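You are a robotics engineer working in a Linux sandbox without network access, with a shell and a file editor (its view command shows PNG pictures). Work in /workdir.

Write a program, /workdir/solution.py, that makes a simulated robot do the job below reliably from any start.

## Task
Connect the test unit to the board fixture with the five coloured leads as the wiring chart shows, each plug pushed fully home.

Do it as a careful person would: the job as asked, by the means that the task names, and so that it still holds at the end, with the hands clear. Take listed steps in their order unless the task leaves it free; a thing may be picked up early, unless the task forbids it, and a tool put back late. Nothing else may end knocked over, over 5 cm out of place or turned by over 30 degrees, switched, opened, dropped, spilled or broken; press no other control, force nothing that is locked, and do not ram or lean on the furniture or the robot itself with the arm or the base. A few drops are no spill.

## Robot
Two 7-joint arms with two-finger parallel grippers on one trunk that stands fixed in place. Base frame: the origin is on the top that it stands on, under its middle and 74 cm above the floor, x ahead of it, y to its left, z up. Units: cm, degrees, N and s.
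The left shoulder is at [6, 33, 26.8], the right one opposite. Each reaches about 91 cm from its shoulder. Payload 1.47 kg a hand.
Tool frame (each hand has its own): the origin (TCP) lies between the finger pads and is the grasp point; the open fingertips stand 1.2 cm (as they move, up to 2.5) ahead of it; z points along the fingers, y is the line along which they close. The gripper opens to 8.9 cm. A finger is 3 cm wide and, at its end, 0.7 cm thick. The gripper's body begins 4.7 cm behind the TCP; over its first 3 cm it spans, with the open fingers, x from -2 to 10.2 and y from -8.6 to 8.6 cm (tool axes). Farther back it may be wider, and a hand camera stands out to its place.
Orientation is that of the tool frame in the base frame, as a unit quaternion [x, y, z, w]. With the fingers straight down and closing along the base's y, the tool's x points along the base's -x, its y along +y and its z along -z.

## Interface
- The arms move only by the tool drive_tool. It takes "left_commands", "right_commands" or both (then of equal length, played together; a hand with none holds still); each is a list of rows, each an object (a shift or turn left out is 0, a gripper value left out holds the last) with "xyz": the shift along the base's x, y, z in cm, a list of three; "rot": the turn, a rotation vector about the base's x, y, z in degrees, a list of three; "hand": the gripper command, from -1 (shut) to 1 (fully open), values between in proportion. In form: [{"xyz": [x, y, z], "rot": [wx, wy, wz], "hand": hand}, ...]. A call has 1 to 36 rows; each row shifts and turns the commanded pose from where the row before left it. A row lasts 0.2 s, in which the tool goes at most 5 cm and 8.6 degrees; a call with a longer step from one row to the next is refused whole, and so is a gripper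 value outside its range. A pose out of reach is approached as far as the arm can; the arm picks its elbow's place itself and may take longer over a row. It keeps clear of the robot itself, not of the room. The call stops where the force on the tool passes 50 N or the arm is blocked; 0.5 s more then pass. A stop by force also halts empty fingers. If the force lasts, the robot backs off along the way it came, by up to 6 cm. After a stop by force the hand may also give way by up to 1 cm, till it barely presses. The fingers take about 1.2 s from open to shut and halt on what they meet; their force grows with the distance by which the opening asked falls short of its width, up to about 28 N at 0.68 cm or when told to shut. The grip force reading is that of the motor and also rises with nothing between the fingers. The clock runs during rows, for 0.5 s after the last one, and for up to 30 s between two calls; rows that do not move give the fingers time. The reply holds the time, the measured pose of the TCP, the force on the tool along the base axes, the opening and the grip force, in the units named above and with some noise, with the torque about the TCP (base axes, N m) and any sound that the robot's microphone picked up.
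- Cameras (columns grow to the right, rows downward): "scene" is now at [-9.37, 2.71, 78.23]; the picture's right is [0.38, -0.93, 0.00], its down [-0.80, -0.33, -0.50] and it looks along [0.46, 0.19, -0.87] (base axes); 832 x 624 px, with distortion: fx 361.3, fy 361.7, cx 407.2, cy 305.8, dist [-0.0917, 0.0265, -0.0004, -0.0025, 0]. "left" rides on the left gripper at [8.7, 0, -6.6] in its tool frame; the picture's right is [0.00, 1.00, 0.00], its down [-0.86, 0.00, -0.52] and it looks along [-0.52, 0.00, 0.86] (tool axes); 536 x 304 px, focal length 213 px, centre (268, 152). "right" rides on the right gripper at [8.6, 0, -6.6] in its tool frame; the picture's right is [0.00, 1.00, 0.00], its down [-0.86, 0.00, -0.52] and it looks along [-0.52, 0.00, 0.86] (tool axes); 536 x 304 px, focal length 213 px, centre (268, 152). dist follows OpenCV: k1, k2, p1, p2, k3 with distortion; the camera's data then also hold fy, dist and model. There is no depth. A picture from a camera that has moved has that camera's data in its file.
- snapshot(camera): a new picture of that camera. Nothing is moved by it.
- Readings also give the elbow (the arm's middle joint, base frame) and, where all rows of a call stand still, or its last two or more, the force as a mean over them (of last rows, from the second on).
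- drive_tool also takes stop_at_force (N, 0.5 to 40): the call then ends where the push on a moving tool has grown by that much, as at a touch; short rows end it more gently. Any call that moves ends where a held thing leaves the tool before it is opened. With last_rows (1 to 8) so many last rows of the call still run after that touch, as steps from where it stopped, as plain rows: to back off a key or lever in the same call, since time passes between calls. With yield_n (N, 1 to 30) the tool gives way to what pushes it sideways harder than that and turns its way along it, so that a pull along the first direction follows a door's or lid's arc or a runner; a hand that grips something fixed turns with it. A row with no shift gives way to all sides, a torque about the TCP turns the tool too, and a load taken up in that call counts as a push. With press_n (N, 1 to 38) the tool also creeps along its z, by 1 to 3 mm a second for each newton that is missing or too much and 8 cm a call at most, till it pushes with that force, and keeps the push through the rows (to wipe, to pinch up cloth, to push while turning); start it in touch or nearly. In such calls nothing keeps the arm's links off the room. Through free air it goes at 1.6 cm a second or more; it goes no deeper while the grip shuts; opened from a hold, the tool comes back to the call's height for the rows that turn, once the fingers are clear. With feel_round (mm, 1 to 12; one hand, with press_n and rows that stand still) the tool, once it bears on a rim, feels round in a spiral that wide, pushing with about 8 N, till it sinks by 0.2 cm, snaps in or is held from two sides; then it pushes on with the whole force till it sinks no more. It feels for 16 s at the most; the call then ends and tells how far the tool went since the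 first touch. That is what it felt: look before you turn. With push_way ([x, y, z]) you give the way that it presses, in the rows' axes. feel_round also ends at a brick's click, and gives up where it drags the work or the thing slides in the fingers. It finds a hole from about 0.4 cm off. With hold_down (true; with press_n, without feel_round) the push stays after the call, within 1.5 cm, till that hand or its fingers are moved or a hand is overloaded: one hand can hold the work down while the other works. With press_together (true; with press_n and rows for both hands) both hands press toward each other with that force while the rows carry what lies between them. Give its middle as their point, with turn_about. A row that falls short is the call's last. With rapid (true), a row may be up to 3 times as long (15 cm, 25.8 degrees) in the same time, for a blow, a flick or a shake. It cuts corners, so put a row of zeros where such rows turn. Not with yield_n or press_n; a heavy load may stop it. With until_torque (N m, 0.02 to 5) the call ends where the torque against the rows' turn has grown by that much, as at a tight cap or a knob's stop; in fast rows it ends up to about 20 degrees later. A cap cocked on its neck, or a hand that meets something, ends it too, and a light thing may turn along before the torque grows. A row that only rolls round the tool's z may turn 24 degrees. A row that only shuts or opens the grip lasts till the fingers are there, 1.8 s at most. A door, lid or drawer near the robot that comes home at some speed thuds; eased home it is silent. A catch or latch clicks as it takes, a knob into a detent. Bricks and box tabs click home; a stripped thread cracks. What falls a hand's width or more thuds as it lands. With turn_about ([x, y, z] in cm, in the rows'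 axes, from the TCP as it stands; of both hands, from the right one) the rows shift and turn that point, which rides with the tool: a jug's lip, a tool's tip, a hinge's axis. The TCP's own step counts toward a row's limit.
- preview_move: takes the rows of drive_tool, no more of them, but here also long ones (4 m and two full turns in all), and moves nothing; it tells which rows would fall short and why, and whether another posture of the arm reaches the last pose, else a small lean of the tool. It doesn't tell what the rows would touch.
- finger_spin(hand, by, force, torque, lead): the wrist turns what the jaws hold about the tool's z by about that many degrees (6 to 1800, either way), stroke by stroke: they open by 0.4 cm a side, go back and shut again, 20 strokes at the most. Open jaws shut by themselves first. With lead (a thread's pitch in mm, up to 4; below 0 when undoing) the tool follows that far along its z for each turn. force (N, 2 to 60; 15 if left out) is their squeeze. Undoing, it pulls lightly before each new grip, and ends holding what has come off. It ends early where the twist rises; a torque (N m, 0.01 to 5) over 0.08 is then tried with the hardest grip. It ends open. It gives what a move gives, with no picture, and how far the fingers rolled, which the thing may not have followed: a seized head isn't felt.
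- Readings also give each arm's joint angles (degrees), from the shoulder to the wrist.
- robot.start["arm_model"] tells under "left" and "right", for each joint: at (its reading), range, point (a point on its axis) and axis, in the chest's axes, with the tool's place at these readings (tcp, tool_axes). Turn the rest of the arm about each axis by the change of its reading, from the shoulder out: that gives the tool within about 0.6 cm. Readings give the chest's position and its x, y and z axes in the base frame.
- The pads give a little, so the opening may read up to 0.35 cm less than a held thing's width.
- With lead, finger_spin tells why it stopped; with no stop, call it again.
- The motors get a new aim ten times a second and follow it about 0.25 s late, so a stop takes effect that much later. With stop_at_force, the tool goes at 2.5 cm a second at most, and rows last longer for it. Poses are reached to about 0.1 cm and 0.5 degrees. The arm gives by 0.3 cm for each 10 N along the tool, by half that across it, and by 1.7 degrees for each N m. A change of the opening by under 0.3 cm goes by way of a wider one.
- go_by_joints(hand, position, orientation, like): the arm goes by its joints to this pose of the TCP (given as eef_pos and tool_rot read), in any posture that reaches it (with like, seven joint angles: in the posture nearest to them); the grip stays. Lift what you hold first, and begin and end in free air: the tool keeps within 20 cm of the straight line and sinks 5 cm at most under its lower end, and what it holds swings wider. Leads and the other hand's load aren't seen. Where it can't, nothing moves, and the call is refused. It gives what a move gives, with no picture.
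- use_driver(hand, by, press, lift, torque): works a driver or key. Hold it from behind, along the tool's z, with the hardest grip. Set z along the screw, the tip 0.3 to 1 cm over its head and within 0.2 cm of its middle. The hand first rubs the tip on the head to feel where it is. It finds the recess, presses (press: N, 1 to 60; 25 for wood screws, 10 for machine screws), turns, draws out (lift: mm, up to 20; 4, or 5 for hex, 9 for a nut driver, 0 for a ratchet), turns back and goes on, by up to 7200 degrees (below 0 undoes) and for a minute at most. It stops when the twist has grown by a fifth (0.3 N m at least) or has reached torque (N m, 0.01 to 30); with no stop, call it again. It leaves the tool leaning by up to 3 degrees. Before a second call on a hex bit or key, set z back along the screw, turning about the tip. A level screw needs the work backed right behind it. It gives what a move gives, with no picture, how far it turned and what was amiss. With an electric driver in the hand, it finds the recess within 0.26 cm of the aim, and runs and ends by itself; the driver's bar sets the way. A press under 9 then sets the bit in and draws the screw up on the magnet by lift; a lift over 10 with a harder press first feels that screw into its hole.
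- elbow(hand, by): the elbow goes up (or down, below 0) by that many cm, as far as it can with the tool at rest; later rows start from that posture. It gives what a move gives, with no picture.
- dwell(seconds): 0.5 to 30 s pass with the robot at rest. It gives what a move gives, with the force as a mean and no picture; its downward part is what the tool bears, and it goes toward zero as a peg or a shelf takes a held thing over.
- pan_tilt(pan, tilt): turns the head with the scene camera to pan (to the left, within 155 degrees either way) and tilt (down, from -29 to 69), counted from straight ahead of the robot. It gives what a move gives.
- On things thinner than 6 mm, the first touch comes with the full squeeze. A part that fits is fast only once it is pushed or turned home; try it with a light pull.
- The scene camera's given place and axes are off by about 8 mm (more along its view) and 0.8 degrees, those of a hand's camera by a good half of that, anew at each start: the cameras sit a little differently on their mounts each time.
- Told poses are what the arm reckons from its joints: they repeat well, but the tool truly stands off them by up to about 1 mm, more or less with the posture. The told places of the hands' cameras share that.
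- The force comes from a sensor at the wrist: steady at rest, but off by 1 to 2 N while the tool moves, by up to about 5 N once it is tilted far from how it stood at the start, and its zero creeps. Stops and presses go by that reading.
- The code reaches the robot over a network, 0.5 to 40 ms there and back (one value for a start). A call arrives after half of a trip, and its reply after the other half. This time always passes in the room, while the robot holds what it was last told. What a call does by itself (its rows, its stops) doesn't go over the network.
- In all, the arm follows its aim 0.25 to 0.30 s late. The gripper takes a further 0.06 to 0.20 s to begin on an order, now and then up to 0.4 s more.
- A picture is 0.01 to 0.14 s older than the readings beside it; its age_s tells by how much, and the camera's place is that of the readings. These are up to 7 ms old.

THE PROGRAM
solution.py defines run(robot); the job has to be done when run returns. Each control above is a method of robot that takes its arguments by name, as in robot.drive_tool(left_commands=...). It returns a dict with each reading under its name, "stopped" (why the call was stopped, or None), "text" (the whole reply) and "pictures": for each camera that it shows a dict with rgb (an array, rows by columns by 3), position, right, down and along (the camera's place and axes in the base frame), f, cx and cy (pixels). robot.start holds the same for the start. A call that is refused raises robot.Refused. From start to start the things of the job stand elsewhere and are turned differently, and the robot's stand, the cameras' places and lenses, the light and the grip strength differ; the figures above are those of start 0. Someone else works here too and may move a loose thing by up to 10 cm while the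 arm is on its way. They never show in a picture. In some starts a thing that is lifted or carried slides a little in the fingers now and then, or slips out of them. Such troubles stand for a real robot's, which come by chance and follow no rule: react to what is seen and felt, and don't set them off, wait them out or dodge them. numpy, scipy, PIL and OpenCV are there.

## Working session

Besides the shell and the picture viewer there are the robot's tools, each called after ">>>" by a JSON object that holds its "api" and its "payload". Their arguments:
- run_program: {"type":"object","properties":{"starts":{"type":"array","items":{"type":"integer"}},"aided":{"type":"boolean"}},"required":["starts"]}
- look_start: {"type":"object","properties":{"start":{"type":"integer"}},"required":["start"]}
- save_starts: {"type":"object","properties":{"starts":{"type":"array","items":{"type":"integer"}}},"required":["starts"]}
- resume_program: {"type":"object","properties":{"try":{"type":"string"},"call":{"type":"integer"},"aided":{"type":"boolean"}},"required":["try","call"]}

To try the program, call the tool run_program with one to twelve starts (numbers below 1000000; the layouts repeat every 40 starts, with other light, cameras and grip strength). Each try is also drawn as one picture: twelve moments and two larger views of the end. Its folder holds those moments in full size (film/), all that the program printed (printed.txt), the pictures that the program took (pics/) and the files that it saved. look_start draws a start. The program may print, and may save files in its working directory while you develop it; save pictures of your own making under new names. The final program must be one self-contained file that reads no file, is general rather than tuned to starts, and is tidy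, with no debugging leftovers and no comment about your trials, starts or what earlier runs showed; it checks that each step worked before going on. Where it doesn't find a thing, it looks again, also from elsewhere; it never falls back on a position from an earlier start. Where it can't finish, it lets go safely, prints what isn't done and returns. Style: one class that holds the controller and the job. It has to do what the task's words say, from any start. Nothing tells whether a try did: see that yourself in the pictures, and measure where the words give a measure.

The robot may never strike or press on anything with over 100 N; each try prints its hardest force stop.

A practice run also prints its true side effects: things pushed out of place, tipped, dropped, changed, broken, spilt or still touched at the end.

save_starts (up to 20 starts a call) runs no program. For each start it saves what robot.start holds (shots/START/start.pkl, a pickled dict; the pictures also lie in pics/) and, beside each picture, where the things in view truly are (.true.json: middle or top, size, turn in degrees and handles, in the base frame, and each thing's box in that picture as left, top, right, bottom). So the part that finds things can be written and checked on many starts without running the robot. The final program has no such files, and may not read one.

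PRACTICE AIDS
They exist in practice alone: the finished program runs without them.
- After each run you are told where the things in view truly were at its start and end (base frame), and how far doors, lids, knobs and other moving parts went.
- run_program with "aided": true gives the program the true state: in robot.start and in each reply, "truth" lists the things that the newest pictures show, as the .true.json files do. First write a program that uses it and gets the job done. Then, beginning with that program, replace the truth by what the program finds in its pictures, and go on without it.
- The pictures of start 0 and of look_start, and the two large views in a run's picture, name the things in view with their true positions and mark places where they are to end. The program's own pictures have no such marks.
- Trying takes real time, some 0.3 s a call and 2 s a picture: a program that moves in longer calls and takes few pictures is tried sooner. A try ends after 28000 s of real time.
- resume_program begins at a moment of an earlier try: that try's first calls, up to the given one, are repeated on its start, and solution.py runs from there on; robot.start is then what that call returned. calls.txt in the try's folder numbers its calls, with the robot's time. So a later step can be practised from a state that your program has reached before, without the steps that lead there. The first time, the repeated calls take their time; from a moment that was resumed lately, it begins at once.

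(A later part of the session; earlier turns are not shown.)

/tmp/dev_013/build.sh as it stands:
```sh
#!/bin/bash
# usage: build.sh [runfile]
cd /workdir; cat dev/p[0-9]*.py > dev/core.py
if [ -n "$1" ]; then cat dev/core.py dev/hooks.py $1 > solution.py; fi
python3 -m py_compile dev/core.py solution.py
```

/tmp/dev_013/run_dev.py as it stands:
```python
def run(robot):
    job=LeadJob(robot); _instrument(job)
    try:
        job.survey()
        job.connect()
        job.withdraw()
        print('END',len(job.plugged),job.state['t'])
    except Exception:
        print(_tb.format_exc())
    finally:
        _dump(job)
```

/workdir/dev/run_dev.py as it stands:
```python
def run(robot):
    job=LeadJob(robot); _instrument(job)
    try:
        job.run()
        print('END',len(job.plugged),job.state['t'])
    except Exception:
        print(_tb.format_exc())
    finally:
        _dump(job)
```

View /workdir/view/chart_check.png

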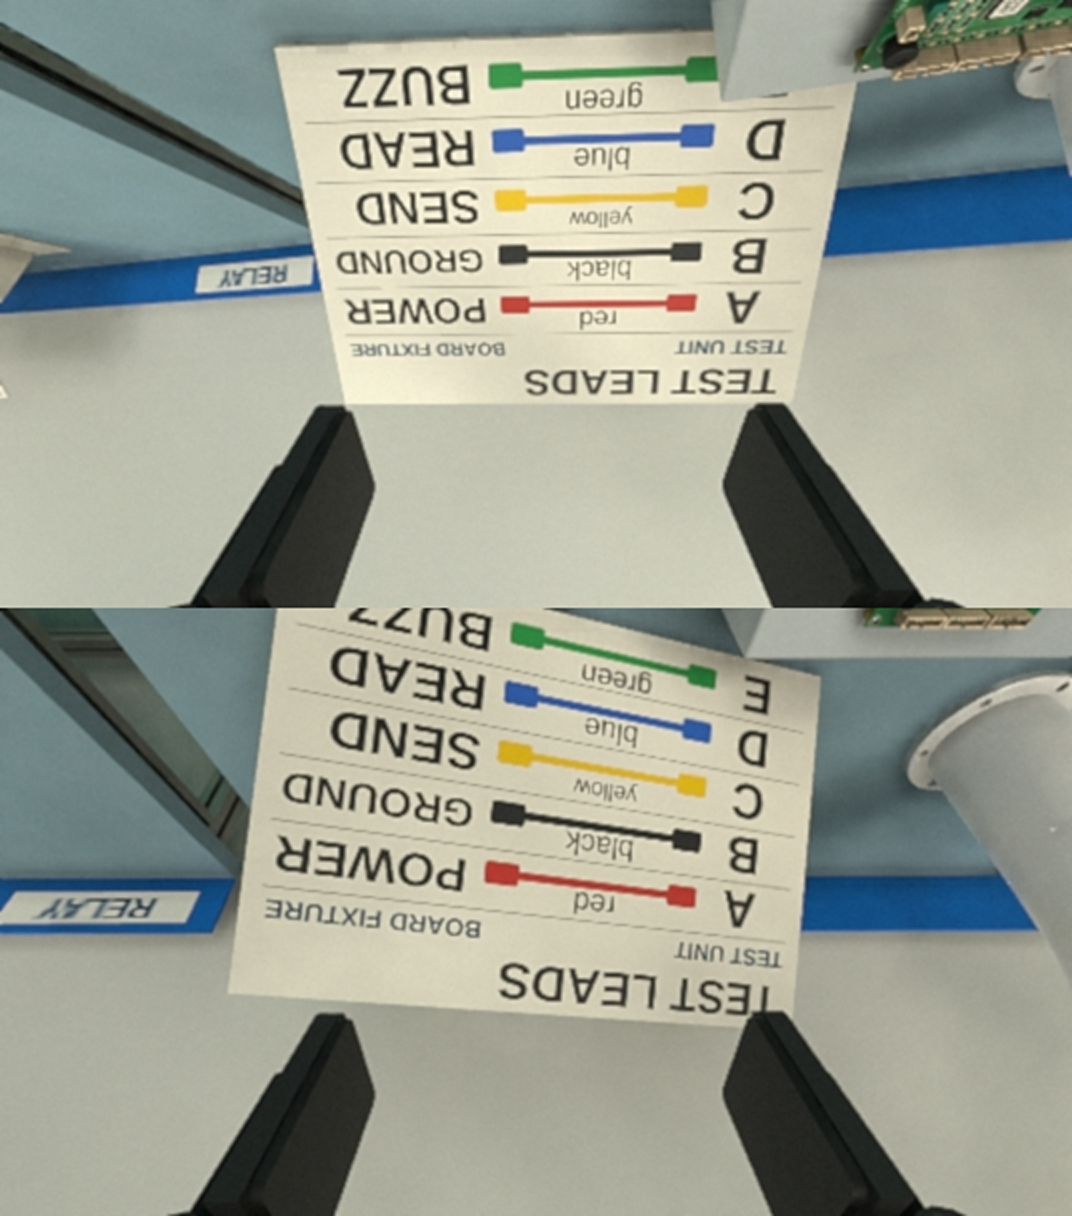

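>>> {"api": "run_program", "payload": {"starts": [30,31,32,33,34,35,36,37,38,39]}}

```text
start 30: the program ran to its end; ended at 464 s after 246 calls; force stops 0; side effects: none; picture: runs/024_start30/film.png
truly, at the start (base frame, cm): yellow test lead middle [55.4, 16.0, 0.3]; yellow plug middle [39.5, -2.2, 0.7], turned 101.0 degrees; yellow plug middle [71.3, 34.2, 0.7], turned 22.0 degrees; red test lead middle [36.1, 5.6, 0.4]; red plug middle [17.4, -9.5, 0.7], turned -44.0 degrees; red plug middle [55.9, 19.4, 0.7], turned 165.0 degrees; green test lead middle [49.0, 16.9, 0.3]; green plug middle [33.1, -1.3, 0.7], turned 46.0 degrees; green plug middle [65.7, 34.3, 0.7], turned 37.0 degrees; black test lead middle [32.6, 14.5, 0.4]; black plug middle [11.9, 4.2, 0.7], turned -59.0 degrees; black plug middle [49.8, 27.9, 0.7], turned 7.0 degrees; blue test lead middle [33.4, 18.4, 0.3]; blue plug middle [16.6, 0.9, 0.7], turned 28.0 degrees; blue plug middle [50.0, 36.0, 0.7], turned -144.0 degrees; wiring chart middle [48.3, 79.1, 13.3], turned 36.0 degrees
truly, at the end (base frame, cm): yellow test lead middle [42.1, 18.3, 2.0]; yellow plug middle [26.4, 19.6, 4.0], turned -126.0 degrees; yellow plug middle [41.4, 34.6, 4.0], turned 79.0 degrees; red test lead middle [36.9, 14.3, 1.9]; red plug middle [21.0, 14.2, 4.0], turned -99.0 degrees; red plug middle [38.7, 31.9, 4.0], turned -144.0 degrees; green test lead middle [47.8, 24.2, 1.9]; green plug middle [31.8, 24.9, 4.0], turned -142.0 degrees; green plug middle [46.8, 39.9, 4.0], turned 85.0 degrees; black test lead middle [41.5, 19.8, 1.8]; black plug middle [23.7, 16.9, 4.0], turned -141.0 degrees; black plug middle [44.1, 37.2, 4.0], turned 64.0 degrees; blue test lead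 middle [46.7, 24.8, 1.8]; blue plug middle [29.1, 22.3, 4.0], turned -134.0 degrees; blue plug middle [49.4, 42.6, 4.0], turned -144.0 degrees
All five leads are connected as the chart shows.

start 31: the program ran to its end; ended at 511 s after 269 calls; force stops 0; side effects: none; picture: runs/024_start31/film.png
truly, at the start (base frame, cm): yellow test lead middle [48.8, 9.5, 0.3]; yellow plug middle [30.8, -6.8, 0.7], turned 70.0 degrees; yellow plug middle [66.7, 25.7, 0.7], turned 19.0 degrees; red test lead middle [36.1, 0.9, 0.4]; red plug middle [16.7, -13.5, 0.7], turned -17.0 degrees; red plug middle [56.5, 13.7, 0.7], turned 27.0 degrees; green test lead middle [40.7, 15.9, 0.3]; green plug middle [23.2, -0.9, 0.7], turned 31.0 degrees; green plug middle [58.3, 32.6, 0.7], turned 43.0 degrees; black test lead middle [27.4, 7.4, 0.3]; black plug middle [9.9, -9.2, 0.7], turned 25.0 degrees; black plug middle [45.0, 24.1, 0.7], turned 49.0 degrees; blue test lead middle [36.2, 20.3, 0.3]; blue plug middle [18.4, 3.9, 0.7], turned 15.0 degrees; blue plug middle [54.0, 36.8, 0.7], turned 46.0 degrees; wiring chart middle [39.0, 64.3, 13.3], turned 19.0 degrees
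truly, at the end (base frame, cm): yellow test lead middle [34.1, 10.7, 2.1]; yellow plug middle [19.3, 12.5, 4.0], turned -172.0 degrees; yellow plug middle [34.3, 27.5, 4.0], turned 144.0 degrees; red test lead middle [31.5, 8.5, 2.2]; red plug middle [14.0, 7.1, 4.0], turned -59.0 degrees; red plug middle [31.6, 24.8, 4.0], turned 34.0 degrees; green test lead middle [40.9, 17.2, 1.8]; green plug middle [24.7, 17.9, 4.0], turned -143.0 degrees; green plug middle [39.7, 32.8, 4.0], turned 67.0 degrees; black test lead middle [34.4, 12.5, 1.8]; black plug middle [16.6, 9.8, 4.0], turned -123.0 degrees; black plug middle [37.0, 30.2, 4.0], turned 33.0 degrees; blue test lead middle [39.6, 17.9, 1.8]; blue plug middle [22.0, 15.2, 4.0], turned -135.0 degrees; blue plug middle [42.4, 35.5, 4.0], turned 116.0 degrees
All five leads are connected as the chart shows.

start 32: the program ran to its end; ended at 921 s after 491 calls; force stops 0; side effects: none; picture: runs/024_start32/film.png
truly, at the start (base frame, cm): yellow test lead middle [47.4, 14.6, 0.3]; yellow plug middle [31.3, -3.4, 0.7], turned 91.0 degrees; yellow plug middle [63.6, 32.6, 0.7], turned 32.0 degrees; red test lead middle [22.5, 11.5, 0.3]; red plug middle [6.2, -6.4, 0.7], turned 102.0 degrees; red plug middle [38.8, 29.4, 0.7], turned 4.0 degrees; green test lead middle [38.7, 12.9, 0.3]; green plug middle [20.9, -3.6, 0.7], turned 30.0 degrees; green plug middle [56.5, 29.2, 0.7], turned 42.0 degrees; black test lead middle [33.6, 25.9, 0.3]; black plug middle [17.3, 8.0, 0.7], turned 33.0 degrees; black plug middle [49.9, 43.9, 0.7], turned 53.0 degrees; blue test lead middle [31.1, 18.0, 0.3]; blue plug middle [12.9, 2.0, 0.7], turned 39.0 degrees; blue plug middle [49.0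, 34.2, 0.7], turned 59.0 degrees; wiring chart middle [38.9, 67.2, 13.3], turned 27.0 degrees
truly, at the end (base frame, cm): yellow test lead middle [34.9, 11.2, 1.9]; yellow plug middle [19.3, 12.5, 4.0], turned -134.0 degrees; yellow plug middle [34.3, 27.5, 4.0], turned 136.0 degrees; red test lead middle [29.3, 6.8, 1.9]; red plug middle [13.9, 7.1, 4.0], turned 44.0 degrees; red plug middle [31.8, 24.6, 4.0], turned -132.0 degrees; green test lead middle [39.8, 16.7, 2.0]; green plug middle [24.7, 17.9, 4.0], turned -138.0 degrees; green plug middle [39.7, 32.9, 4.0], turned 108.0 degrees; black test lead middle [34.7, 12.7, 2.0]; black plug middle [16.6, 9.8, 4.0], turned 180.0 degrees; black plug middle [37.1, 30.1, 4.0], turned 85.0 degrees; blue test lead middle [39.7, 17.8, 1.7]; blue plug middle [22.0, 15.2, 4.0], turned -151.0 degrees; blue plug middle [42.4, 35.5, 4.0], turned -133.0 degrees
All five leads are connected as the chart shows.

start 33: the program ran to its end; ended at 487 s after 249 calls; force stops 0; side effects: none; picture: runs/024_start33/film.png
truly, at the start (base frame, cm): yellow test lead middle [38.2, 2.7, 0.3]; yellow plug middle [21.7, -15.0, 0.7], turned 90.0 degrees; yellow plug middle [54.7, 20.4, 0.7], turned 30.0 degrees; red test lead middle [42.8, 12.9, 0.3]; red plug middle [25.5, -4.0, 0.7], turned 39.0 degrees; red plug middle [60.2, 29.7, 0.7], turned 4.0 degrees; green test lead middle [33.8, 9.1, 0.3]; green plug middle [17.1, -8.4, 0.7], turned 34.0 degrees; green plug middle [50.5, 26.6, 0.7], turned 45.0 degrees; black test lead middle [23.4, 14.6, 0.3]; black plug middle [6.6, -2.8, 0.7], turned 27.0 degrees; black plug middle [40.2, 32.1, 0.7], turned 52.0 degrees; blue test lead middle [33.7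, 22.2, 0.3]; blue plug middle [16.0, 5.7, 0.7], turned 16.0 degrees; blue plug middle [51.2, 38.8, 0.7], turned 46.0 degrees; wiring chart middle [36.3, 70.6, 13.3], turned 27.0 degrees
truly, at the end (base frame, cm): yellow test lead middle [35.3, 11.8, 2.0]; yellow plug middle [19.3, 12.5, 4.0], turned -135.0 degrees; yellow plug middle [34.3, 27.5, 4.0], turned 115.0 degrees; red test lead middle [30.7, 7.8, 1.7]; red plug middle [13.9, 7.1, 4.0], turned 122.0 degrees; red plug middle [31.7, 24.7, 4.0], turned 104.0 degrees; green test lead middle [40.4, 16.8, 1.9]; green plug middle [24.7, 17.9, 4.0], turned -149.0 degrees; green plug middle [39.7, 32.9, 4.0], turned -176.0 degrees; black test lead middle [23.4, 14.6, 0.3]; black plug middle [6.6, -2.8, 0.7], turned 28.0 degrees; black plug middle [40.2, 32.1, 0.7], turned 50.0 degrees; blue test lead middle [39.6, 17.7, 1.8]; blue plug middle [22.0, 15.2, 4.0], turned -134.0 degrees; blue plug middle [42.4, 35.5, 4.0], turned 160.0 degrees
Not connected: the black lead to the test unit, the black lead to the board fixture

start 34: the program ran to its end; ended at 544 s after 273 calls; force stops 0; side effects: none; picture: runs/024_start34/film.png
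truly, at the start (base frame, cm): yellow test lead middle [49.9, 10.9, 0.3]; yellow plug middle [34.1, -7.4, 0.7], turned 92.0 degrees; yellow plug middle [65.8, 29.2, 0.7], turned 33.0 degrees; red test lead middle [36.0, 9.6, 0.3]; red plug middle [18.4, -6.3, 0.7], turned 118.0 degrees; red plug middle [55.4, 23.2, 0.7], turned -10.0 degrees; green test lead middle [44.5, 18.1, 0.5]; green plug middle [25.2, 3.5, 0.7], turned 32.0 degrees; green plug middle [62.8, 33.9, 0.7], turned 96.0 degrees; black test lead middle [36.4, 13.5, 0.5]; black plug middle [25.5, -7.9, 0.7], turned 50.0 degrees; black plug middle [51.2, 31.9, 0.7], turned 122.0 degrees; blue test lead middle [32.1, 23.0, 0.3]; blue plug middle [14.7, 6.1, 0.7], turned 17.0 degrees; blue plug middle [49.4, 39.9, 0.7], turned 47.0 degrees; wiring chart middle [46.7, 79.6, 13.3], turned 29.0 degrees
truly, at the end (base frame, cm): yellow test lead middle [40.7, 17.5, 1.9]; yellow plug middle [26.4, 19.6, 4.0], turned -32.0 degrees; yellow plug middle [41.4, 34.6, 4.0], turned -47.0 degrees; red test lead middle [38.0, 15.7, 1.9]; red plug middle [21.0, 14.2, 4.0], turned -150.0 degrees; red plug middle [38.7, 31.9, 4.0], turned 63.0 degrees; green test lead middle [48.1, 24.7, 1.8]; green plug middle [31.8, 24.9, 4.0], turned -143.0 degrees; green plug middle [46.8, 39.9, 4.0], turned 140.0 degrees; black test lead middle [41.0, 19.3, 1.7]; black plug middle [23.7, 16.9, 4.0], turned -94.0 degrees; black plug middle [44.1, 37.2, 4.0], turned 44.0 degrees; blue test lead middle [47.0, 25.1, 1.8]; blue plug middle [29.1, 22.3, 4.0], turned -154.0 degrees; blue plug middle [49.4, 42.6, 4.0], turned -172.0 degrees
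All five leads are connected as the chart shows.

start 35: the program ran to its end; ended at 468 s after 243 calls; force stops 0; side effects: none; picture: runs/024_start35/film.png
truly, at the start (base frame, cm): yellow test lead middle [45.2, 8.5, 0.3]; yellow plug middle [28.9, -9.5, 0.7], turned 91.0 degrees; yellow plug middle [61.4, 26.4, 0.7], turned 31.0 degrees; red test lead middle [34.5, 7.6, 0.3]; red plug middle [16.7, -8.7, 0.7], turned 37.0 degrees; red plug middle [52.5, 23.9, 0.7], turned 2.0 degrees; green test lead middle [40.3, 18.0, 0.3]; green plug middle [23.1, 0.9, 0.7], turned 32.0 degrees; green plug middle [57.4, 35.0, 0.7], turned 44.0 degrees; black test lead middle [26.2, 6.6, 0.3]; black plug middle [9.2, -10.7, 0.7], turned 27.0 degrees; black plug middle [43.0, 24.0, 0.7], turned 51.0 degrees; blue test lead middle [31.7, 19.8, 0.3]; blue plug middle [14.0, 3.3, 0.7], turned 15.0 degrees; blue plug middle [49.3, 36.3, 0.7], turned 46.0 degrees; wiring chart middle [43.8, 66.9, 13.3], turned 28.0 degrees
truly, at the end (base frame, cm): yellow test lead middle [34.9, 11.2, 2.0]; yellow plug middle [19.3, 12.5, 4.0], turned -123.0 degrees; yellow plug middle [34.4, 27.4, 4.0], turned 69.0 degrees; red test lead middle [30.7, 7.8, 1.9]; red plug middle [13.9, 7.1, 4.0], turned 35.0 degrees; red plug middle [31.7, 24.7, 4.0], turned -129.0 degrees; green test lead middle [40.9, 17.3, 1.9]; green plug middle [24.7, 17.9, 4.0], turned -172.0 degrees; green plug middle [39.7, 32.9, 4.0], turned 79.0 degrees; black test lead middle [34.4, 12.4, 1.9]; black plug middle [16.6, 9.8, 4.0], turned 102.0 degrees; black plug middle [37.0, 30.1, 4.0], turned 29.0 degrees; blue test lead middle [39.3, 17.6, 1.8]; blue plug middle [22.0, 15.2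, 4.0], turned -137.0 degrees; blue plug middle [42.4, 35.6, 4.0], turned 92.0 degrees
All five leads are connected as the chart shows.

start 36: the program ran to its end; ended at 494 s after 262 calls; force stops 0; side effects: none; picture: runs/024_start36/film.png
truly, at the start (base frame, cm): yellow test lead middle [49.8, 11.7, 0.3]; yellow plug middle [32.2, -4.9, 0.7], turned 86.0 degrees; yellow plug middle [67.3, 28.4, 0.7], turned 27.0 degrees; red test lead middle [25.6, 7.3, 0.3]; red plug middle [7.1, -8.2, 0.7], turned 33.0 degrees; red plug middle [42.5, 24.5, 0.7], turned -10.0 degrees; green test lead middle [36.6, 4.6, 0.3]; green plug middle [18.9, -11.9, 0.7], turned 30.0 degrees; green plug middle [54.4, 21.0, 0.7], turned 42.0 degrees; black test lead middle [37.2, 13.3, 0.3]; black plug middle [20.8, -4.4, 0.7], turned 16.0 degrees; black plug middle [53.5, 31.3, 0.7], turned 35.0 degrees; blue test lead middle [32.7, 21.7, 0.3]; blue plug middle [15.9, 4.2, 0.7], turned 19.0 degrees; blue plug middle [49.4, 39.2, 0.7], turned 49.0 degrees; wiring chart middle [34.6, 67.1, 13.3], turned 27.0 degrees
truly, at the end (base frame, cm): yellow test lead middle [34.9, 11.2, 2.0]; yellow plug middle [19.3, 12.5, 4.0], turned 34.0 degrees; yellow plug middle [34.3, 27.5, 4.0], turned 174.0 degrees; red test lead middle [31.3, 8.7, 1.7]; red plug middle [14.0, 7.1, 4.0], turned -118.0 degrees; red plug middle [31.6, 24.8, 4.0], turned 15.0 degrees; green test lead middle [40.8, 17.2, 1.9]; green plug middle [24.7, 17.9, 4.0], turned -57.0 degrees; green plug middle [39.7, 32.9, 4.0], turned 49.0 degrees; black test lead middle [34.2, 12.3, 2.0]; black plug middle [16.6, 9.8, 4.0], turned 39.0 degrees; black plug middle [37.0, 30.2, 4.0],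 turned -127.0 degrees; blue test lead middle [39.6, 17.7, 1.8]; blue plug middle [22.0, 15.2, 4.0], turned -140.0 degrees; blue plug middle [42.4, 35.5, 4.0], turned -128.0 degrees
All five leads are connected as the chart shows.

start 37: the program ran to its end; ended at 492 s after 257 calls; force stops 0; side effects: none; picture: runs/024_start37/film.png
truly, at the start (base frame, cm): yellow test lead middle [45.5, 8.4, 0.4]; yellow plug middle [28.7, -8.8, 0.7], turned 125.0 degrees; yellow plug middle [62.6, 25.3, 0.7], turned 59.0 degrees; red test lead middle [38.7, 2.6, 0.3]; red plug middle [19.4, -11.9, 0.7], turned 35.0 degrees; red plug middle [58.1, 17.0, 0.7], turned -2.0 degrees; green test lead middle [39.2, 12.3, 0.3]; green plug middle [21.4, -4.1, 0.7], turned 30.0 degrees; green plug middle [57.1, 28.7, 0.7], turned 42.0 degrees; black test lead middle [31.6, 22.2, 0.3]; black plug middle [14.7, 4.9, 0.7], turned 27.0 degrees; black plug middle [48.4, 39.6, 0.7], turned 51.0 degrees; blue test lead middle [34.8, 17.9, 0.3]; blue plug middle [17.2, 1.2, 0.7], turned 16.0 degrees; blue plug middle [52.2, 34.7, 0.7], turned 46.0 degrees; wiring chart middle [43.6, 71.7, 13.3], turned 34.0 degrees
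truly, at the end (base frame, cm): yellow test lead middle [35.0, 11.3, 2.0]; yellow plug middle [19.3, 12.5, 4.0], turned -141.0 degrees; yellow plug middle [34.3, 27.5, 4.0], turned 94.0 degrees; red test lead middle [30.9, 8.0, 2.2]; red plug middle [13.9, 7.1, 4.0], turned 41.0 degrees; red plug middle [31.6, 24.8, 4.0], turned 51.0 degrees; green test lead middle [41.0, 17.4, 1.9]; green plug middle [24.7, 17.9, 4.0], turned -138.0 degrees; green plug middle [39.7, 32.8, 4.0], turned 117.0 degrees; black test lead middle [34.5, 12.6, 1.8]; black plug middle [16.6, 9.8, 4.0], turned -102.0 degrees; black plug middle [37.0, 30.2, 4.0], turned -131.0 degrees; blue test lead middle [39.5, 17.6, 1.9]; blue plug middle [22.0, 15.2, 4.0], turned -145.0 degrees; blue plug middle [42.4, 35.5, 4.0], turned 157.0 degrees
All five leads are connected as the chart shows.

start 38: the program ran to its end; ended at 1068 s after 557 calls; force stops 0; side effects: none; picture: runs/024_start38/film.png
truly, at the start (base frame, cm): yellow test lead middle [53.0, 17.4, 0.3]; yellow plug middle [36.8, -0.5, 0.7], turned 91.0 degrees; yellow plug middle [69.3, 35.3, 0.7], turned 31.0 degrees; red test lead middle [44.6, 14.4, 0.3]; red plug middle [28.0, -3.1, 0.7], turned 41.0 degrees; red plug middle [61.4, 31.9, 0.7], turned 6.0 degrees; green test lead middle [43.9, 28.0, 0.3]; green plug middle [23.9, 14.6, 0.7], turned 21.0 degrees; green plug middle [64.5, 40.4, 0.7], turned 25.0 degrees; black test lead middle [27.0, 20.1, 0.3]; black plug middle [9.2, 3.8, 0.7], turned 30.0 degrees; black plug middle [44.9, 36.5, 0.7], turned 45.0 degrees; blue test lead middle [48.1, 28.6, 0.4]; blue plug middle [30.9, 14.0, 0.7], turned 70.0 degrees; blue plug middle [61.4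, 48.0, 0.7], turned 144.0 degrees
truly, at the end (base frame, cm): yellow test lead middle [40.9, 17.7, 1.7]; yellow plug middle [26.4, 19.6, 4.0], turned -180.0 degrees; yellow plug middle [41.4, 34.5, 4.0], turned -102.0 degrees; red test lead middle [37.7, 15.0, 1.8]; red plug middle [21.0, 14.2, 4.0], turned -173.0 degrees; red plug middle [38.7, 31.9, 4.0], turned -75.0 degrees; green test lead middle [46.9, 24.1, 1.5]; green plug middle [31.8, 24.9, 4.0], turned 45.0 degrees; green plug middle [46.8, 39.9, 4.0], turned 16.0 degrees; black test lead middle [40.7, 19.5, 2.4]; black plug middle [23.7, 16.9, 4.0], turned -145.0 degrees; black plug middle [44.1, 37.3, 4.0], turned -115.0 degrees; blue test lead middle [45.8, 24.5, 2.0]; blue plug middle [29.1, 22.3, 4.0], turned -135.0 degrees; blue plug middle [49.4, 42.6, 4.0], turned -92.0 degrees
All five leads are connected as the chart shows.

start 39: the program ran to its end; ended at 546 s after 274 calls; force stops 0; side effects: none; picture: runs/024_start39/film.png
truly, at the start (base frame, cm): yellow test lead middle [50.2, 15.3, 0.3]; yellow plug middle [32.9, -1.6, 0.7], turned 87.0 degrees; yellow plug middle [67.6, 32.1, 0.7], turned 28.0 degrees; red test lead middle [37.0, 12.3, 0.3]; red plug middle [17.9, -2.6, 0.7], turned 33.0 degrees; red plug middle [56.1, 27.1, 0.7], turned -2.0 degrees; green test lead middle [47.0, 35.4, 0.4]; green plug middle [27.7, 21.0, 0.7], turned -150.0 degrees; green plug middle [65.2, 50.7, 0.7], turned -8.0 degrees; black test lead middle [29.9, 18.8, 0.3]; black plug middle [9.4, 6.1, 0.7], turned 31.0 degrees; black plug middle [50.1, 32.1, 0.7], turned 27.0 degrees; blue test lead middle [42.5, 30.1, 0.3]; blue plug middle [28.4, 10.8, 0.7],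 turned -62.0 degrees; blue plug middle [55.6, 50.2, 0.7], turned 130.0 degrees
truly, at the end (base frame, cm): yellow test lead middle [42.0, 18.3, 1.9]; yellow plug middle [26.4, 19.6, 4.0], turned 31.0 degrees; yellow plug middle [41.5, 34.5, 4.0], turned 127.0 degrees; red test lead middle [37.5, 14.7, 1.9]; red plug middle [21.0, 14.2, 4.0], turned -47.0 degrees; red plug middle [38.7, 31.8, 4.0], turned 144.0 degrees; green test lead middle [48.1, 24.4, 1.8]; green plug middle [31.8, 24.9, 4.0], turned -141.0 degrees; green plug middle [46.8, 39.9, 4.0], turned -161.0 degrees; black test lead middle [41.3, 19.5, 1.9]; black plug middle [23.7, 16.9, 4.0], turned -136.0 degrees; black plug middle [44.1, 37.2, 4.0], turned 84.0 degrees; blue test lead middle [46.9, 25.2, 1.8]; blue plug middle [29.1, 22.3, 4.0], turned -124.0 degrees; blue plug middle [49.4, 42.6, 4.0], turned 180.0 degrees
All five leads are connected as the chart shows.
```

```bash
cd /workdir; cp solution.py dev/final_v2.py; ls runs/024_start33/pics | grep png | tr '\n' ' '; echo; tail -50 runs/024_start33/calls.txt | cut -c1-160
```

```text
000_left.png 000_right.png 000_scene.png 003_right.png 009_right.png 011_right.png 014_right.png 016_right.png 019_right.png 022_left.png 024_left.png 027_left.png 029_left.png 032_left.png 037_left.png 039_right.png 040_left.png 045_right.png 050_right.png 065_right.png 066_left.png 071_right.png 076_right.png 092_right.png 093_left.png 098_right.png 103_right.png 117_right.png 118_left.png 123_left.png 128_left.png 141_right.png 142_left.png 147_right.png 150_right.png 154_right.png 167_right.png 168_left.png 173_left.png 177_left.png 189_right.png 190_left.png 210_right.png 215_left.png 218_right.png 219_left.png 223_left.png 228_left.png 241_right.png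 242_left.png 247_left.png 251_left.png 263_right.png 264_left.png 268_left.png 273_left.png 285_right.png 286_left.png 287_right.png 288_left.png 289_right.png 290_left.png 
200 387.1 s drive_tool
201 388.3 s drive_tool
202 390.1 s drive_tool
203 392.0 s drive_tool
204 392.0 s snapshot
205 392.1 s snapshot
206 399.0 s drive_tool
207 399.0 s preview_move
208 402.6 s drive_tool
209 402.6 s snapshot
210 404.5 s drive_tool
211 407.0 s drive_tool
212 408.8 s drive_tool
213 408.8 s snapshot
214 412.4 s drive_tool
215 412.4 s preview_move
216 421.2 s drive_tool
217 422.7 s drive_tool
218 427.7 s drive_tool
219 429.3 s drive_tool
220 430.8 s drive_tool
221 432.0 s drive_tool
222 433.5 s drive_tool
223 436.3 s drive_tool
224 436.3 s snapshot
225 436.4 s snapshot
226 442.7 s drive_tool
227 442.8 s preview_move
228 445.7 s drive_tool
229 445.7 s snapshot
230 447.6 s drive_tool
231 450.2 s drive_tool
232 451.9 s drive_tool
233 452.0 s snapshot
234 455.8 s drive_tool
235 455.8 s preview_move
236 462.7 s drive_tool
237 464.3 s drive_tool
238 472.1 s drive_tool
239 473.5 s drive_tool
240 475.2 s drive_tool
241 476.4 s drive_tool
242 478.0 s drive_tool
243 480.7 s drive_tool
244 480.7 s snapshot
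245 480.9 s snapshot
246 483.6 s snapshot
247 483.7 s snapshot
248 487.0 s snapshot
249 487.1 s snapshot
```

View /workdir/runs/024_start33/film.png

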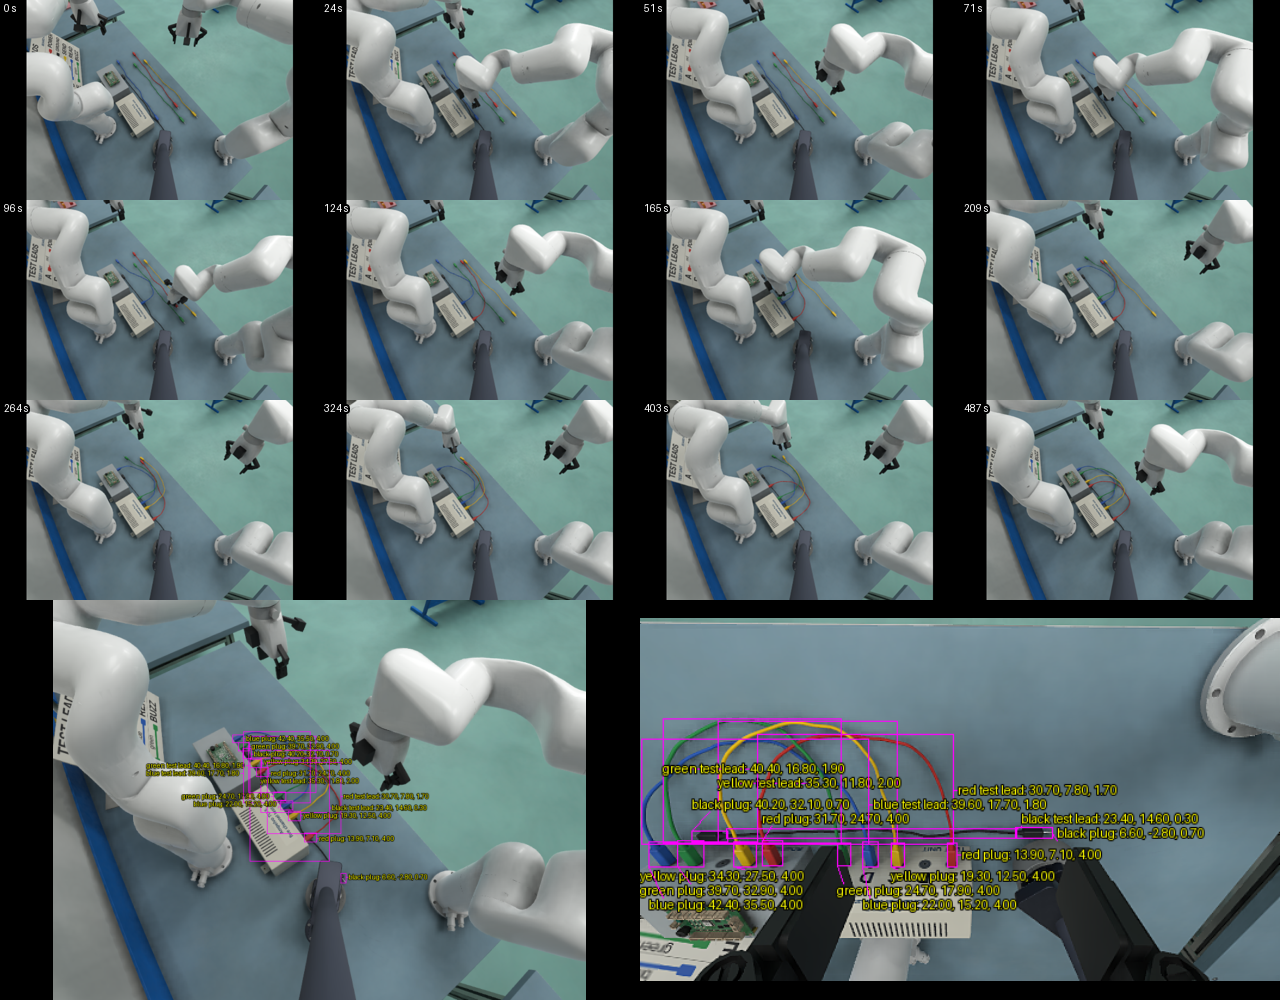

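```bash
cd /workdir && dev/build.sh dev/run_dev.py; cat dev/vw.py; cat dev/mp.py; cat dev/run_resume.py; cat dev/resume_from.txt
```

```text
# vw.py run:start:t[,t..] ... : views nearest in time
from util import *
ims=[];labs=[]
for a in sys.argv[1:]:
    r,s,ts=a.split(':'); j,vs=offline(f'/workdir/runs/{int(r):03d}_start{s}')
    for t in ts.split(','):
        v=min(vs,key=lambda v:abs(v['t']-float(t))); ims.append(v['rgb'][:,:,::-1]); labs.append(f"{r}/{s} t{v['t']:.0f} {v['tag']}")
sheet(ims,'/workdir/view/a.png',3 if len(ims)>4 else 2,1.0,labs)
# mp.py run start idx... : top-down maps from take_stock views
from util import *
from core import *
def topmap(j,views,U=(-60,60),N=(-6,32),step=0.12,h=0.3):
    us=np.arange(*U,step); ns=np.arange(*N,step)
    pts=plane_grid(j.world(0,0,h),direction(j.yaw),direction(j.yaw-90),us,ns)
    img=np.zeros(pts.shape[:2]+(3,),np.uint8); best=np.full(pts.shape[:2],np.inf)
    for v in views:
        px=project(v,pts); ok=in_picture(v,px,1)&(sample((~finger_mask(v)).astype(np.float32),px)>.99)&(((pts-v['at'])@v['axes'])[...,2]>1)
        d=np.where(ok,np.linalg.norm(pts-v['at'],axis=2),np.inf); m=d<best
        img[m]=sample(v['rgb'],px)[m]; best=np.minimum(best,d)
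    img=np.ascontiguousarray(img[:,:,::-1])
    for u in range(-60,61,10): cv2.putText(img,str(u),(int((u-U[0])/step)-8,img.shape[0]-3),0,.35,(255,255,255),1)
    for n in range(0,31,10): cv2.putText(img,str(n),(0,int((n-N[0])/step)+4),0,.35,(255,255,255),1)
    return img
def stocks(d):
    j,vs=offline(d); out=[]
    for v in vs:
        if v['tag'] in('take_stock','<listcomp>'):
            if out and abs(out[-1][0]['t']-v['t'])<0.5: out[-1].append(v)
            elif v['cam']=='right' and abs(j.bench(v['tool'][0])[2]-24)<1: out.append([v])
    return j,out
if __name__=='__main__':
    ims=[];labs=[]
    for a in sys.argv[1:]:
        r,s,idx=a.split(':'); j,S=stocks(f'/workdir/runs/{int(r):03d}_start{s}')
        for i in idx.split(','):
            if i[0]=='t': k=int(np.argmin([abs(x[0]['t']-float(i[1:])) for x in S]))
            else: k=int(i)
            ims.append(topmap(j,S[k])); labs.append(f"{r}/{s} t{S[k][0]['t']:.0f}")
    sheet(ims,'/workdir/view/a.png',2 if len(ims)>3 else 1,0.9 if len(ims)>3 else 1,labs)
def run(robot):
    import os,json
    D=_pk.load(open(open('/workdir/dev/resume_from.txt').read().strip()+'/dump.pkl','rb'))
    st=dict(robot.start); st.setdefault('arm_model',{h:{k:v.tolist() for k,v in D['model'][h].items()} for h in HANDS}); 
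    robot.start.update(st)
    job=LeadJob(robot); _instrument(job)
    for k in ('mount','rows','origin','yaw','model','chest','wiring'): setattr(job,k,D[k])
    job.in_doubt=True; job.survey=lambda:None
    try:
        job.run()
        print('END',len(job.plugged),job.state['t'])
    except Exception:
        print(_tb.format_exc())
    finally:
        _dump(job)
/workdir/runs/021_start129
```

>>> {"api": "run_program", "payload": {"starts": [33,32,38]}}

```text
start 33: the program ran to its end; ended at 478 s after 249 calls; force stops 0; side effects: none; picture: runs/025_start33/film.png
truly, at the start (base frame, cm): yellow test lead middle [38.2, 2.7, 0.3]; yellow plug middle [21.7, -15.0, 0.7], turned 90.0 degrees; yellow plug middle [54.7, 20.4, 0.7], turned 30.0 degrees; red test lead middle [42.8, 12.9, 0.3]; red plug middle [25.5, -4.0, 0.7], turned 39.0 degrees; red plug middle [60.2, 29.7, 0.7], turned 4.0 degrees; green test lead middle [33.8, 9.1, 0.3]; green plug middle [17.1, -8.4, 0.7], turned 34.0 degrees; green plug middle [50.5, 26.6, 0.7], turned 45.0 degrees; black test lead middle [23.4, 14.6, 0.3]; black plug middle [6.6, -2.8, 0.7], turned 27.0 degrees; black plug middle [40.2, 32.1, 0.7], turned 52.0 degrees; blue test lead middle [33.7, 22.2, 0.3]; blue plug middle [16.0, 5.7, 0.7], turned 16.0 degrees; blue plug middle [51.2, 38.8, 0.7], turned 46.0 degrees; wiring chart middle [36.3, 70.6, 13.3], turned 27.0 degrees
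truly, at the end (base frame, cm): yellow test lead middle [34.9, 11.1, 2.1]; yellow plug middle [19.3, 12.5, 4.0], turned -135.0 degrees; yellow plug middle [34.3, 27.5, 4.0], turned 145.0 degrees; red test lead middle [30.7, 7.8, 1.8]; red plug middle [14.0, 7.1, 4.0], turned 85.0 degrees; red plug middle [31.7, 24.7, 4.0], turned 76.0 degrees; green test lead middle [40.7, 17.1, 1.9]; green plug middle [24.7, 17.9, 4.0], turned -146.0 degrees; green plug middle [39.7, 32.9, 4.0], turned 123.0 degrees; black test lead middle [23.4, 14.6, 0.3]; black plug middle [6.6, -2.8, 0.7], turned 29.0 degrees; black plug middle [40.2, 32.1, 0.7], turned 50.0 degrees; blue test lead middle [39.6, 17.7, 1.8]; blue plug middle [22.0, 15.2, 4.0], turned -134.0 degrees; blue plug middle [42.4, 35.5, 4.0], turned 115.0 degrees

start 32: the program ran to its end; ended at 595 s after 317 calls; force stops 0; side effects: none; picture: runs/025_start32/film.png
truly, at the start (base frame, cm): yellow test lead middle [47.4, 14.6, 0.3]; yellow plug middle [31.3, -3.4, 0.7], turned 91.0 degrees; yellow plug middle [63.6, 32.6, 0.7], turned 32.0 degrees; red test lead middle [22.5, 11.5, 0.3]; red plug middle [6.2, -6.4, 0.7], turned 102.0 degrees; red plug middle [38.8, 29.4, 0.7], turned 4.0 degrees; green test lead middle [38.7, 12.9, 0.3]; green plug middle [20.9, -3.6, 0.7], turned 30.0 degrees; green plug middle [56.5, 29.2, 0.7], turned 42.0 degrees; black test lead middle [33.6, 25.9, 0.3]; black plug middle [17.3, 8.0, 0.7], turned 33.0 degrees; black plug middle [49.9, 43.9, 0.7], turned 53.0 degrees; blue test lead middle [31.1, 18.0, 0.3]; blue plug middle [12.9, 2.0, 0.7], turned 39.0 degrees; blue plug middle [49.0, 34.2, 0.7], turned 59.0 degrees; wiring chart middle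 [38.9, 67.2, 13.3], turned 27.0 degrees
truly, at the end (base frame, cm): yellow test lead middle [35.0, 11.3, 2.0]; yellow plug middle [19.3, 12.5, 4.0], turned -132.0 degrees; yellow plug middle [34.3, 27.5, 4.0], turned 94.0 degrees; red test lead middle [31.4, 9.2, 1.6]; red plug middle [13.9, 7.1, 4.0], turned 36.0 degrees; red plug middle [31.7, 24.8, 4.0], turned -135.0 degrees; green test lead middle [40.7, 17.1, 1.9]; green plug middle [24.7, 17.9, 4.0], turned -139.0 degrees; green plug middle [39.7, 32.9, 4.0], turned 179.0 degrees; black test lead middle [34.6, 12.7, 1.9]; black plug middle [16.6, 9.8, 4.0], turned -137.0 degrees; black plug middle [37.0, 30.2, 4.0], turned 95.0 degrees; blue test lead middle [39.7, 17.7, 1.9]; blue plug middle [22.0, 15.2, 4.0], turned -138.0 degrees; blue plug middle [42.4, 35.5, 4.0], turned 100.0 degrees

start 38: the program ran to its end; ended at 572 s after 291 calls; force stops 0; side effects: none; picture: runs/025_start38/film.png
truly, at the start (base frame, cm): yellow test lead middle [53.0, 17.4, 0.3]; yellow plug middle [36.8, -0.5, 0.7], turned 91.0 degrees; yellow plug middle [69.3, 35.3, 0.7], turned 31.0 degrees; red test lead middle [44.6, 14.4, 0.3]; red plug middle [28.0, -3.1, 0.7], turned 41.0 degrees; red plug middle [61.4, 31.9, 0.7], turned 6.0 degrees; green test lead middle [43.9, 28.0, 0.3]; green plug middle [23.9, 14.6, 0.7], turned 21.0 degrees; green plug middle [64.5, 40.4, 0.7], turned 25.0 degrees; black test lead middle [27.0, 20.1, 0.3]; black plug middle [9.2, 3.8, 0.7], turned 30.0 degrees; black plug middle [44.9, 36.5, 0.7], turned 45.0 degrees; blue test lead middle [48.1, 28.6, 0.4]; blue plug middle [30.9, 14.0, 0.7], turned 70.0 degrees; blue plug middle [61.4, 48.0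, 0.7], turned 144.0 degrees
truly, at the end (base frame, cm): yellow test lead middle [43.6, 20.2, 1.9]; yellow plug middle [26.4, 19.6, 4.0], turned 93.0 degrees; yellow plug middle [41.4, 34.6, 4.0], turned 167.0 degrees; red test lead middle [37.9, 15.1, 1.8]; red plug middle [21.0, 14.2, 4.0], turned -92.0 degrees; red plug middle [38.7, 31.9, 4.0], turned -14.0 degrees; green test lead middle [44.5, 23.6, 2.0]; green plug middle [31.8, 24.9, 4.0], turned 45.0 degrees; green plug middle [46.8, 39.9, 4.0], turned -147.0 degrees; black test lead middle [41.3, 19.5, 1.9]; black plug middle [23.7, 16.9, 4.0], turned -97.0 degrees; black plug middle [44.1, 37.2, 4.0], turned 45.0 degrees; blue test lead middle [47.1, 25.8, 1.6]; blue plug middle [29.1, 22.3, 4.0], turned -155.0 degrees; blue plug middle [49.5, 42.6, 4.0], turned 173.0 degrees
```

```bash
cd /workdir/dev; python3 sl.py 25 | cut -c1-220; grep STOCK ../runs/025_start33/log.txt | head -2; cat util.py; python3 mp.py 25:33:0 25:32:0 25:38:0
```

```text
== 32 
52 PULL blue 0 [-24.1 4.1] left [-3.8 6.4] [3.1 16.3]
92 H black1 [31. 0.9] L (0, 0, 13) put down at [28.7 12.9 2.8]
129 PULL black 0 [-17.1 2.8] left [5.9 6.5] [12.3 16.6] over red 0 [('black', 0)]
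164 H black0 [-5.5 3.9] R (0, 0, -8) cu0.79/0.0 NO[-0.01 0.22 0.13] rocked True 3.8 over red 0 [] over green 1 [('black', 1)] over black 1 [('green', 1), ('yellow', 1)]
206 H red1 [12.9 3.1] L (0, 0, 18) snap over red 0 [] over green 1 [('black', 1)] over black 1 [('green', 1), ('yellow', 1)]
244 H blue0 [-16.7 12.7] R  snap over red 0 [] over green 1 [('black', 1)] over black 1 [('green', 1), ('yellow', 1)]
280 H green0 [-22.8 13.8] R  snap over red 0 []
324 H blue1 [29.4 7.4] L  snap over red 0 []
362 H black1 [22.9 17.4] L  NO[0. 0.17 0.16] rocked True -0.4 over red 0 []
403 H yellow0 [-15.1 21.] R  snap over red 0 []
441 H yellow1 [25.8 19.2] L  snap over red 0 []
483 H green1 [29.7 15.4] L  snap over red 0 []
522 PULL red 0 [-35.1 5.4] right [-28.6 6.6] [-22.4 17.]
END 10 595.3
(1 plain)
== 33 
52 H blue0 [-19.5 3.7] R (0, 0, -18) snap over black 0 [] over black 1 []
92 H red0 [-19.6 17.3] R  snap over black 0 [] over black 1 [] over red 1 [('black', 1), ('yellow', 1)] over yellow 1 [('black', 1), ('red', 1)]
132 H green0 [-28.6 14.5] R  snap over black 0 [] over black 1 [] over red 1 [('black', 1), ('yellow', 1)] over yellow 1 [('black', 1), ('red', 1)]
176 H yellow0 [-30. 22.4] R (0, 14, 0)
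180 H yellow0 [-30. 22.4] R (0, 0, -18) snap over black 0 [] over black 1 [] over red 1 [('yellow', 1), ('black', 1)] over yellow 1 [('black', 1), ('red', 1)]
226 H blue1 [29.4 5.] L  snap over black 0 [] over black 1 [] over red 1 [('yellow', 1), ('black', 1)] over yellow 1 [('black', 1), ('red', 1)]
265 H green1 [28.3 11.8] L  snap over black 0 [] over black 1 [('green', 1)] REWORK green 1 0 True !pop@316 put down at [25. 16.4 2.8] over black 0 [] over yellow 1 [] over black 1 []
356 H red1 [16.8 20.] L  snap over black 0 [] over black 1 []
397 H yellow1 [21.4 20.7] L  snap over black 0 [] over black 1 []
438 H green1 [26.5 16.6] L  snap over black 0 [] over black 1 [('green', 1)] over black 0 [] over black 1 [('green', 1)] over black 0 [] over black 1 [('green', 1)] Not connected: the black lead to th
END 8 471.9
(0 plain)
== 38 
52 PULL black 1 [12.3 2.3] right [-25.4 0.7] [-25.8 9.7]
98 PULL black 1 [9.3 2.3] left [-1.5 6.6] [-5.6 17.9]
120 PULL black 1 [9.3 2.3] left [-3.7 7.9] [-4.7 18.2]
195 H red1 [20.7 17.3] L  NO[-0.01 -0.05 0.36] rocked True -3.5
END 10 572.5
(9 plain)
STOCK 0 [('red', -20, 17, 0.89, True), ('red', 28, 18, 0.89, True), ('yellow', -30, 22, 0.91, True), ('yellow', 18, 21, 0.89, True), ('green', -29, 15, 0.87, True), ('green', 19, 13, 0.85, True), ('blue', -20, 4, 0.85, True), ('blue', 28, 5, 0.87, True), ('black', -32, 3, 0.78, False), ('black', 16, 2, 0.75, False)]
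STOCK 1 [('red', -20, 17, 0.89, True), ('red', 28, 18, 0.89, True), ('yellow', -30, 22, 0.91, True), ('yellow', 18, 21, 0.9, True), ('green', -29, 15, 0.87, True), ('green', 19, 13, 0.86, True), ('blue', 29, 5, 0.88, True), ('black', -32, 3, 0.79, False), ('black', 16, 2, 0.73, False)]
import sys,pickle,glob,json,os; sys.path.insert(0,'/workdir/dev')
import numpy as np, cv2
from sheet import sheet
def load_dump(d):
    D=pickle.load(open(d+'/dump.pkl','rb'))
    for v in D['views']:
        v['told']['rgb']=cv2.imdecode(v['told'].pop('png'),1)
    return D
def truth(s):
    return [t for t in json.load(open(f'/workdir/shots/{s}/pics/000_scene.true.json'))['things'] if 'plug' in t['name']]
def runs(n): return sorted(glob.glob(f'/workdir/runs/{n:03d}_start*'),key=lambda d:int(d.split('start')[-1]))
def sno(d): return int(d.split('start')[-1])
def offline(d):
    import core
    D=load_dump(d); j=core.LeadJob.__new__(core.LeadJob)
    for k in ('mount','rows','origin','yaw','model','chest','wiring','plugged'): setattr(j,k,D.get(k))
    vs=[]
    for v in D['views']:
        w=core.corrected(v['told'],D['mount'].get(v['cam'],np.zeros(7))); w.update(tool=v['tool'],opening=v['opening'],tag=v['tag'],t=v['t'],cam=v['cam']); vs.append(w)
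    return j,vs
```

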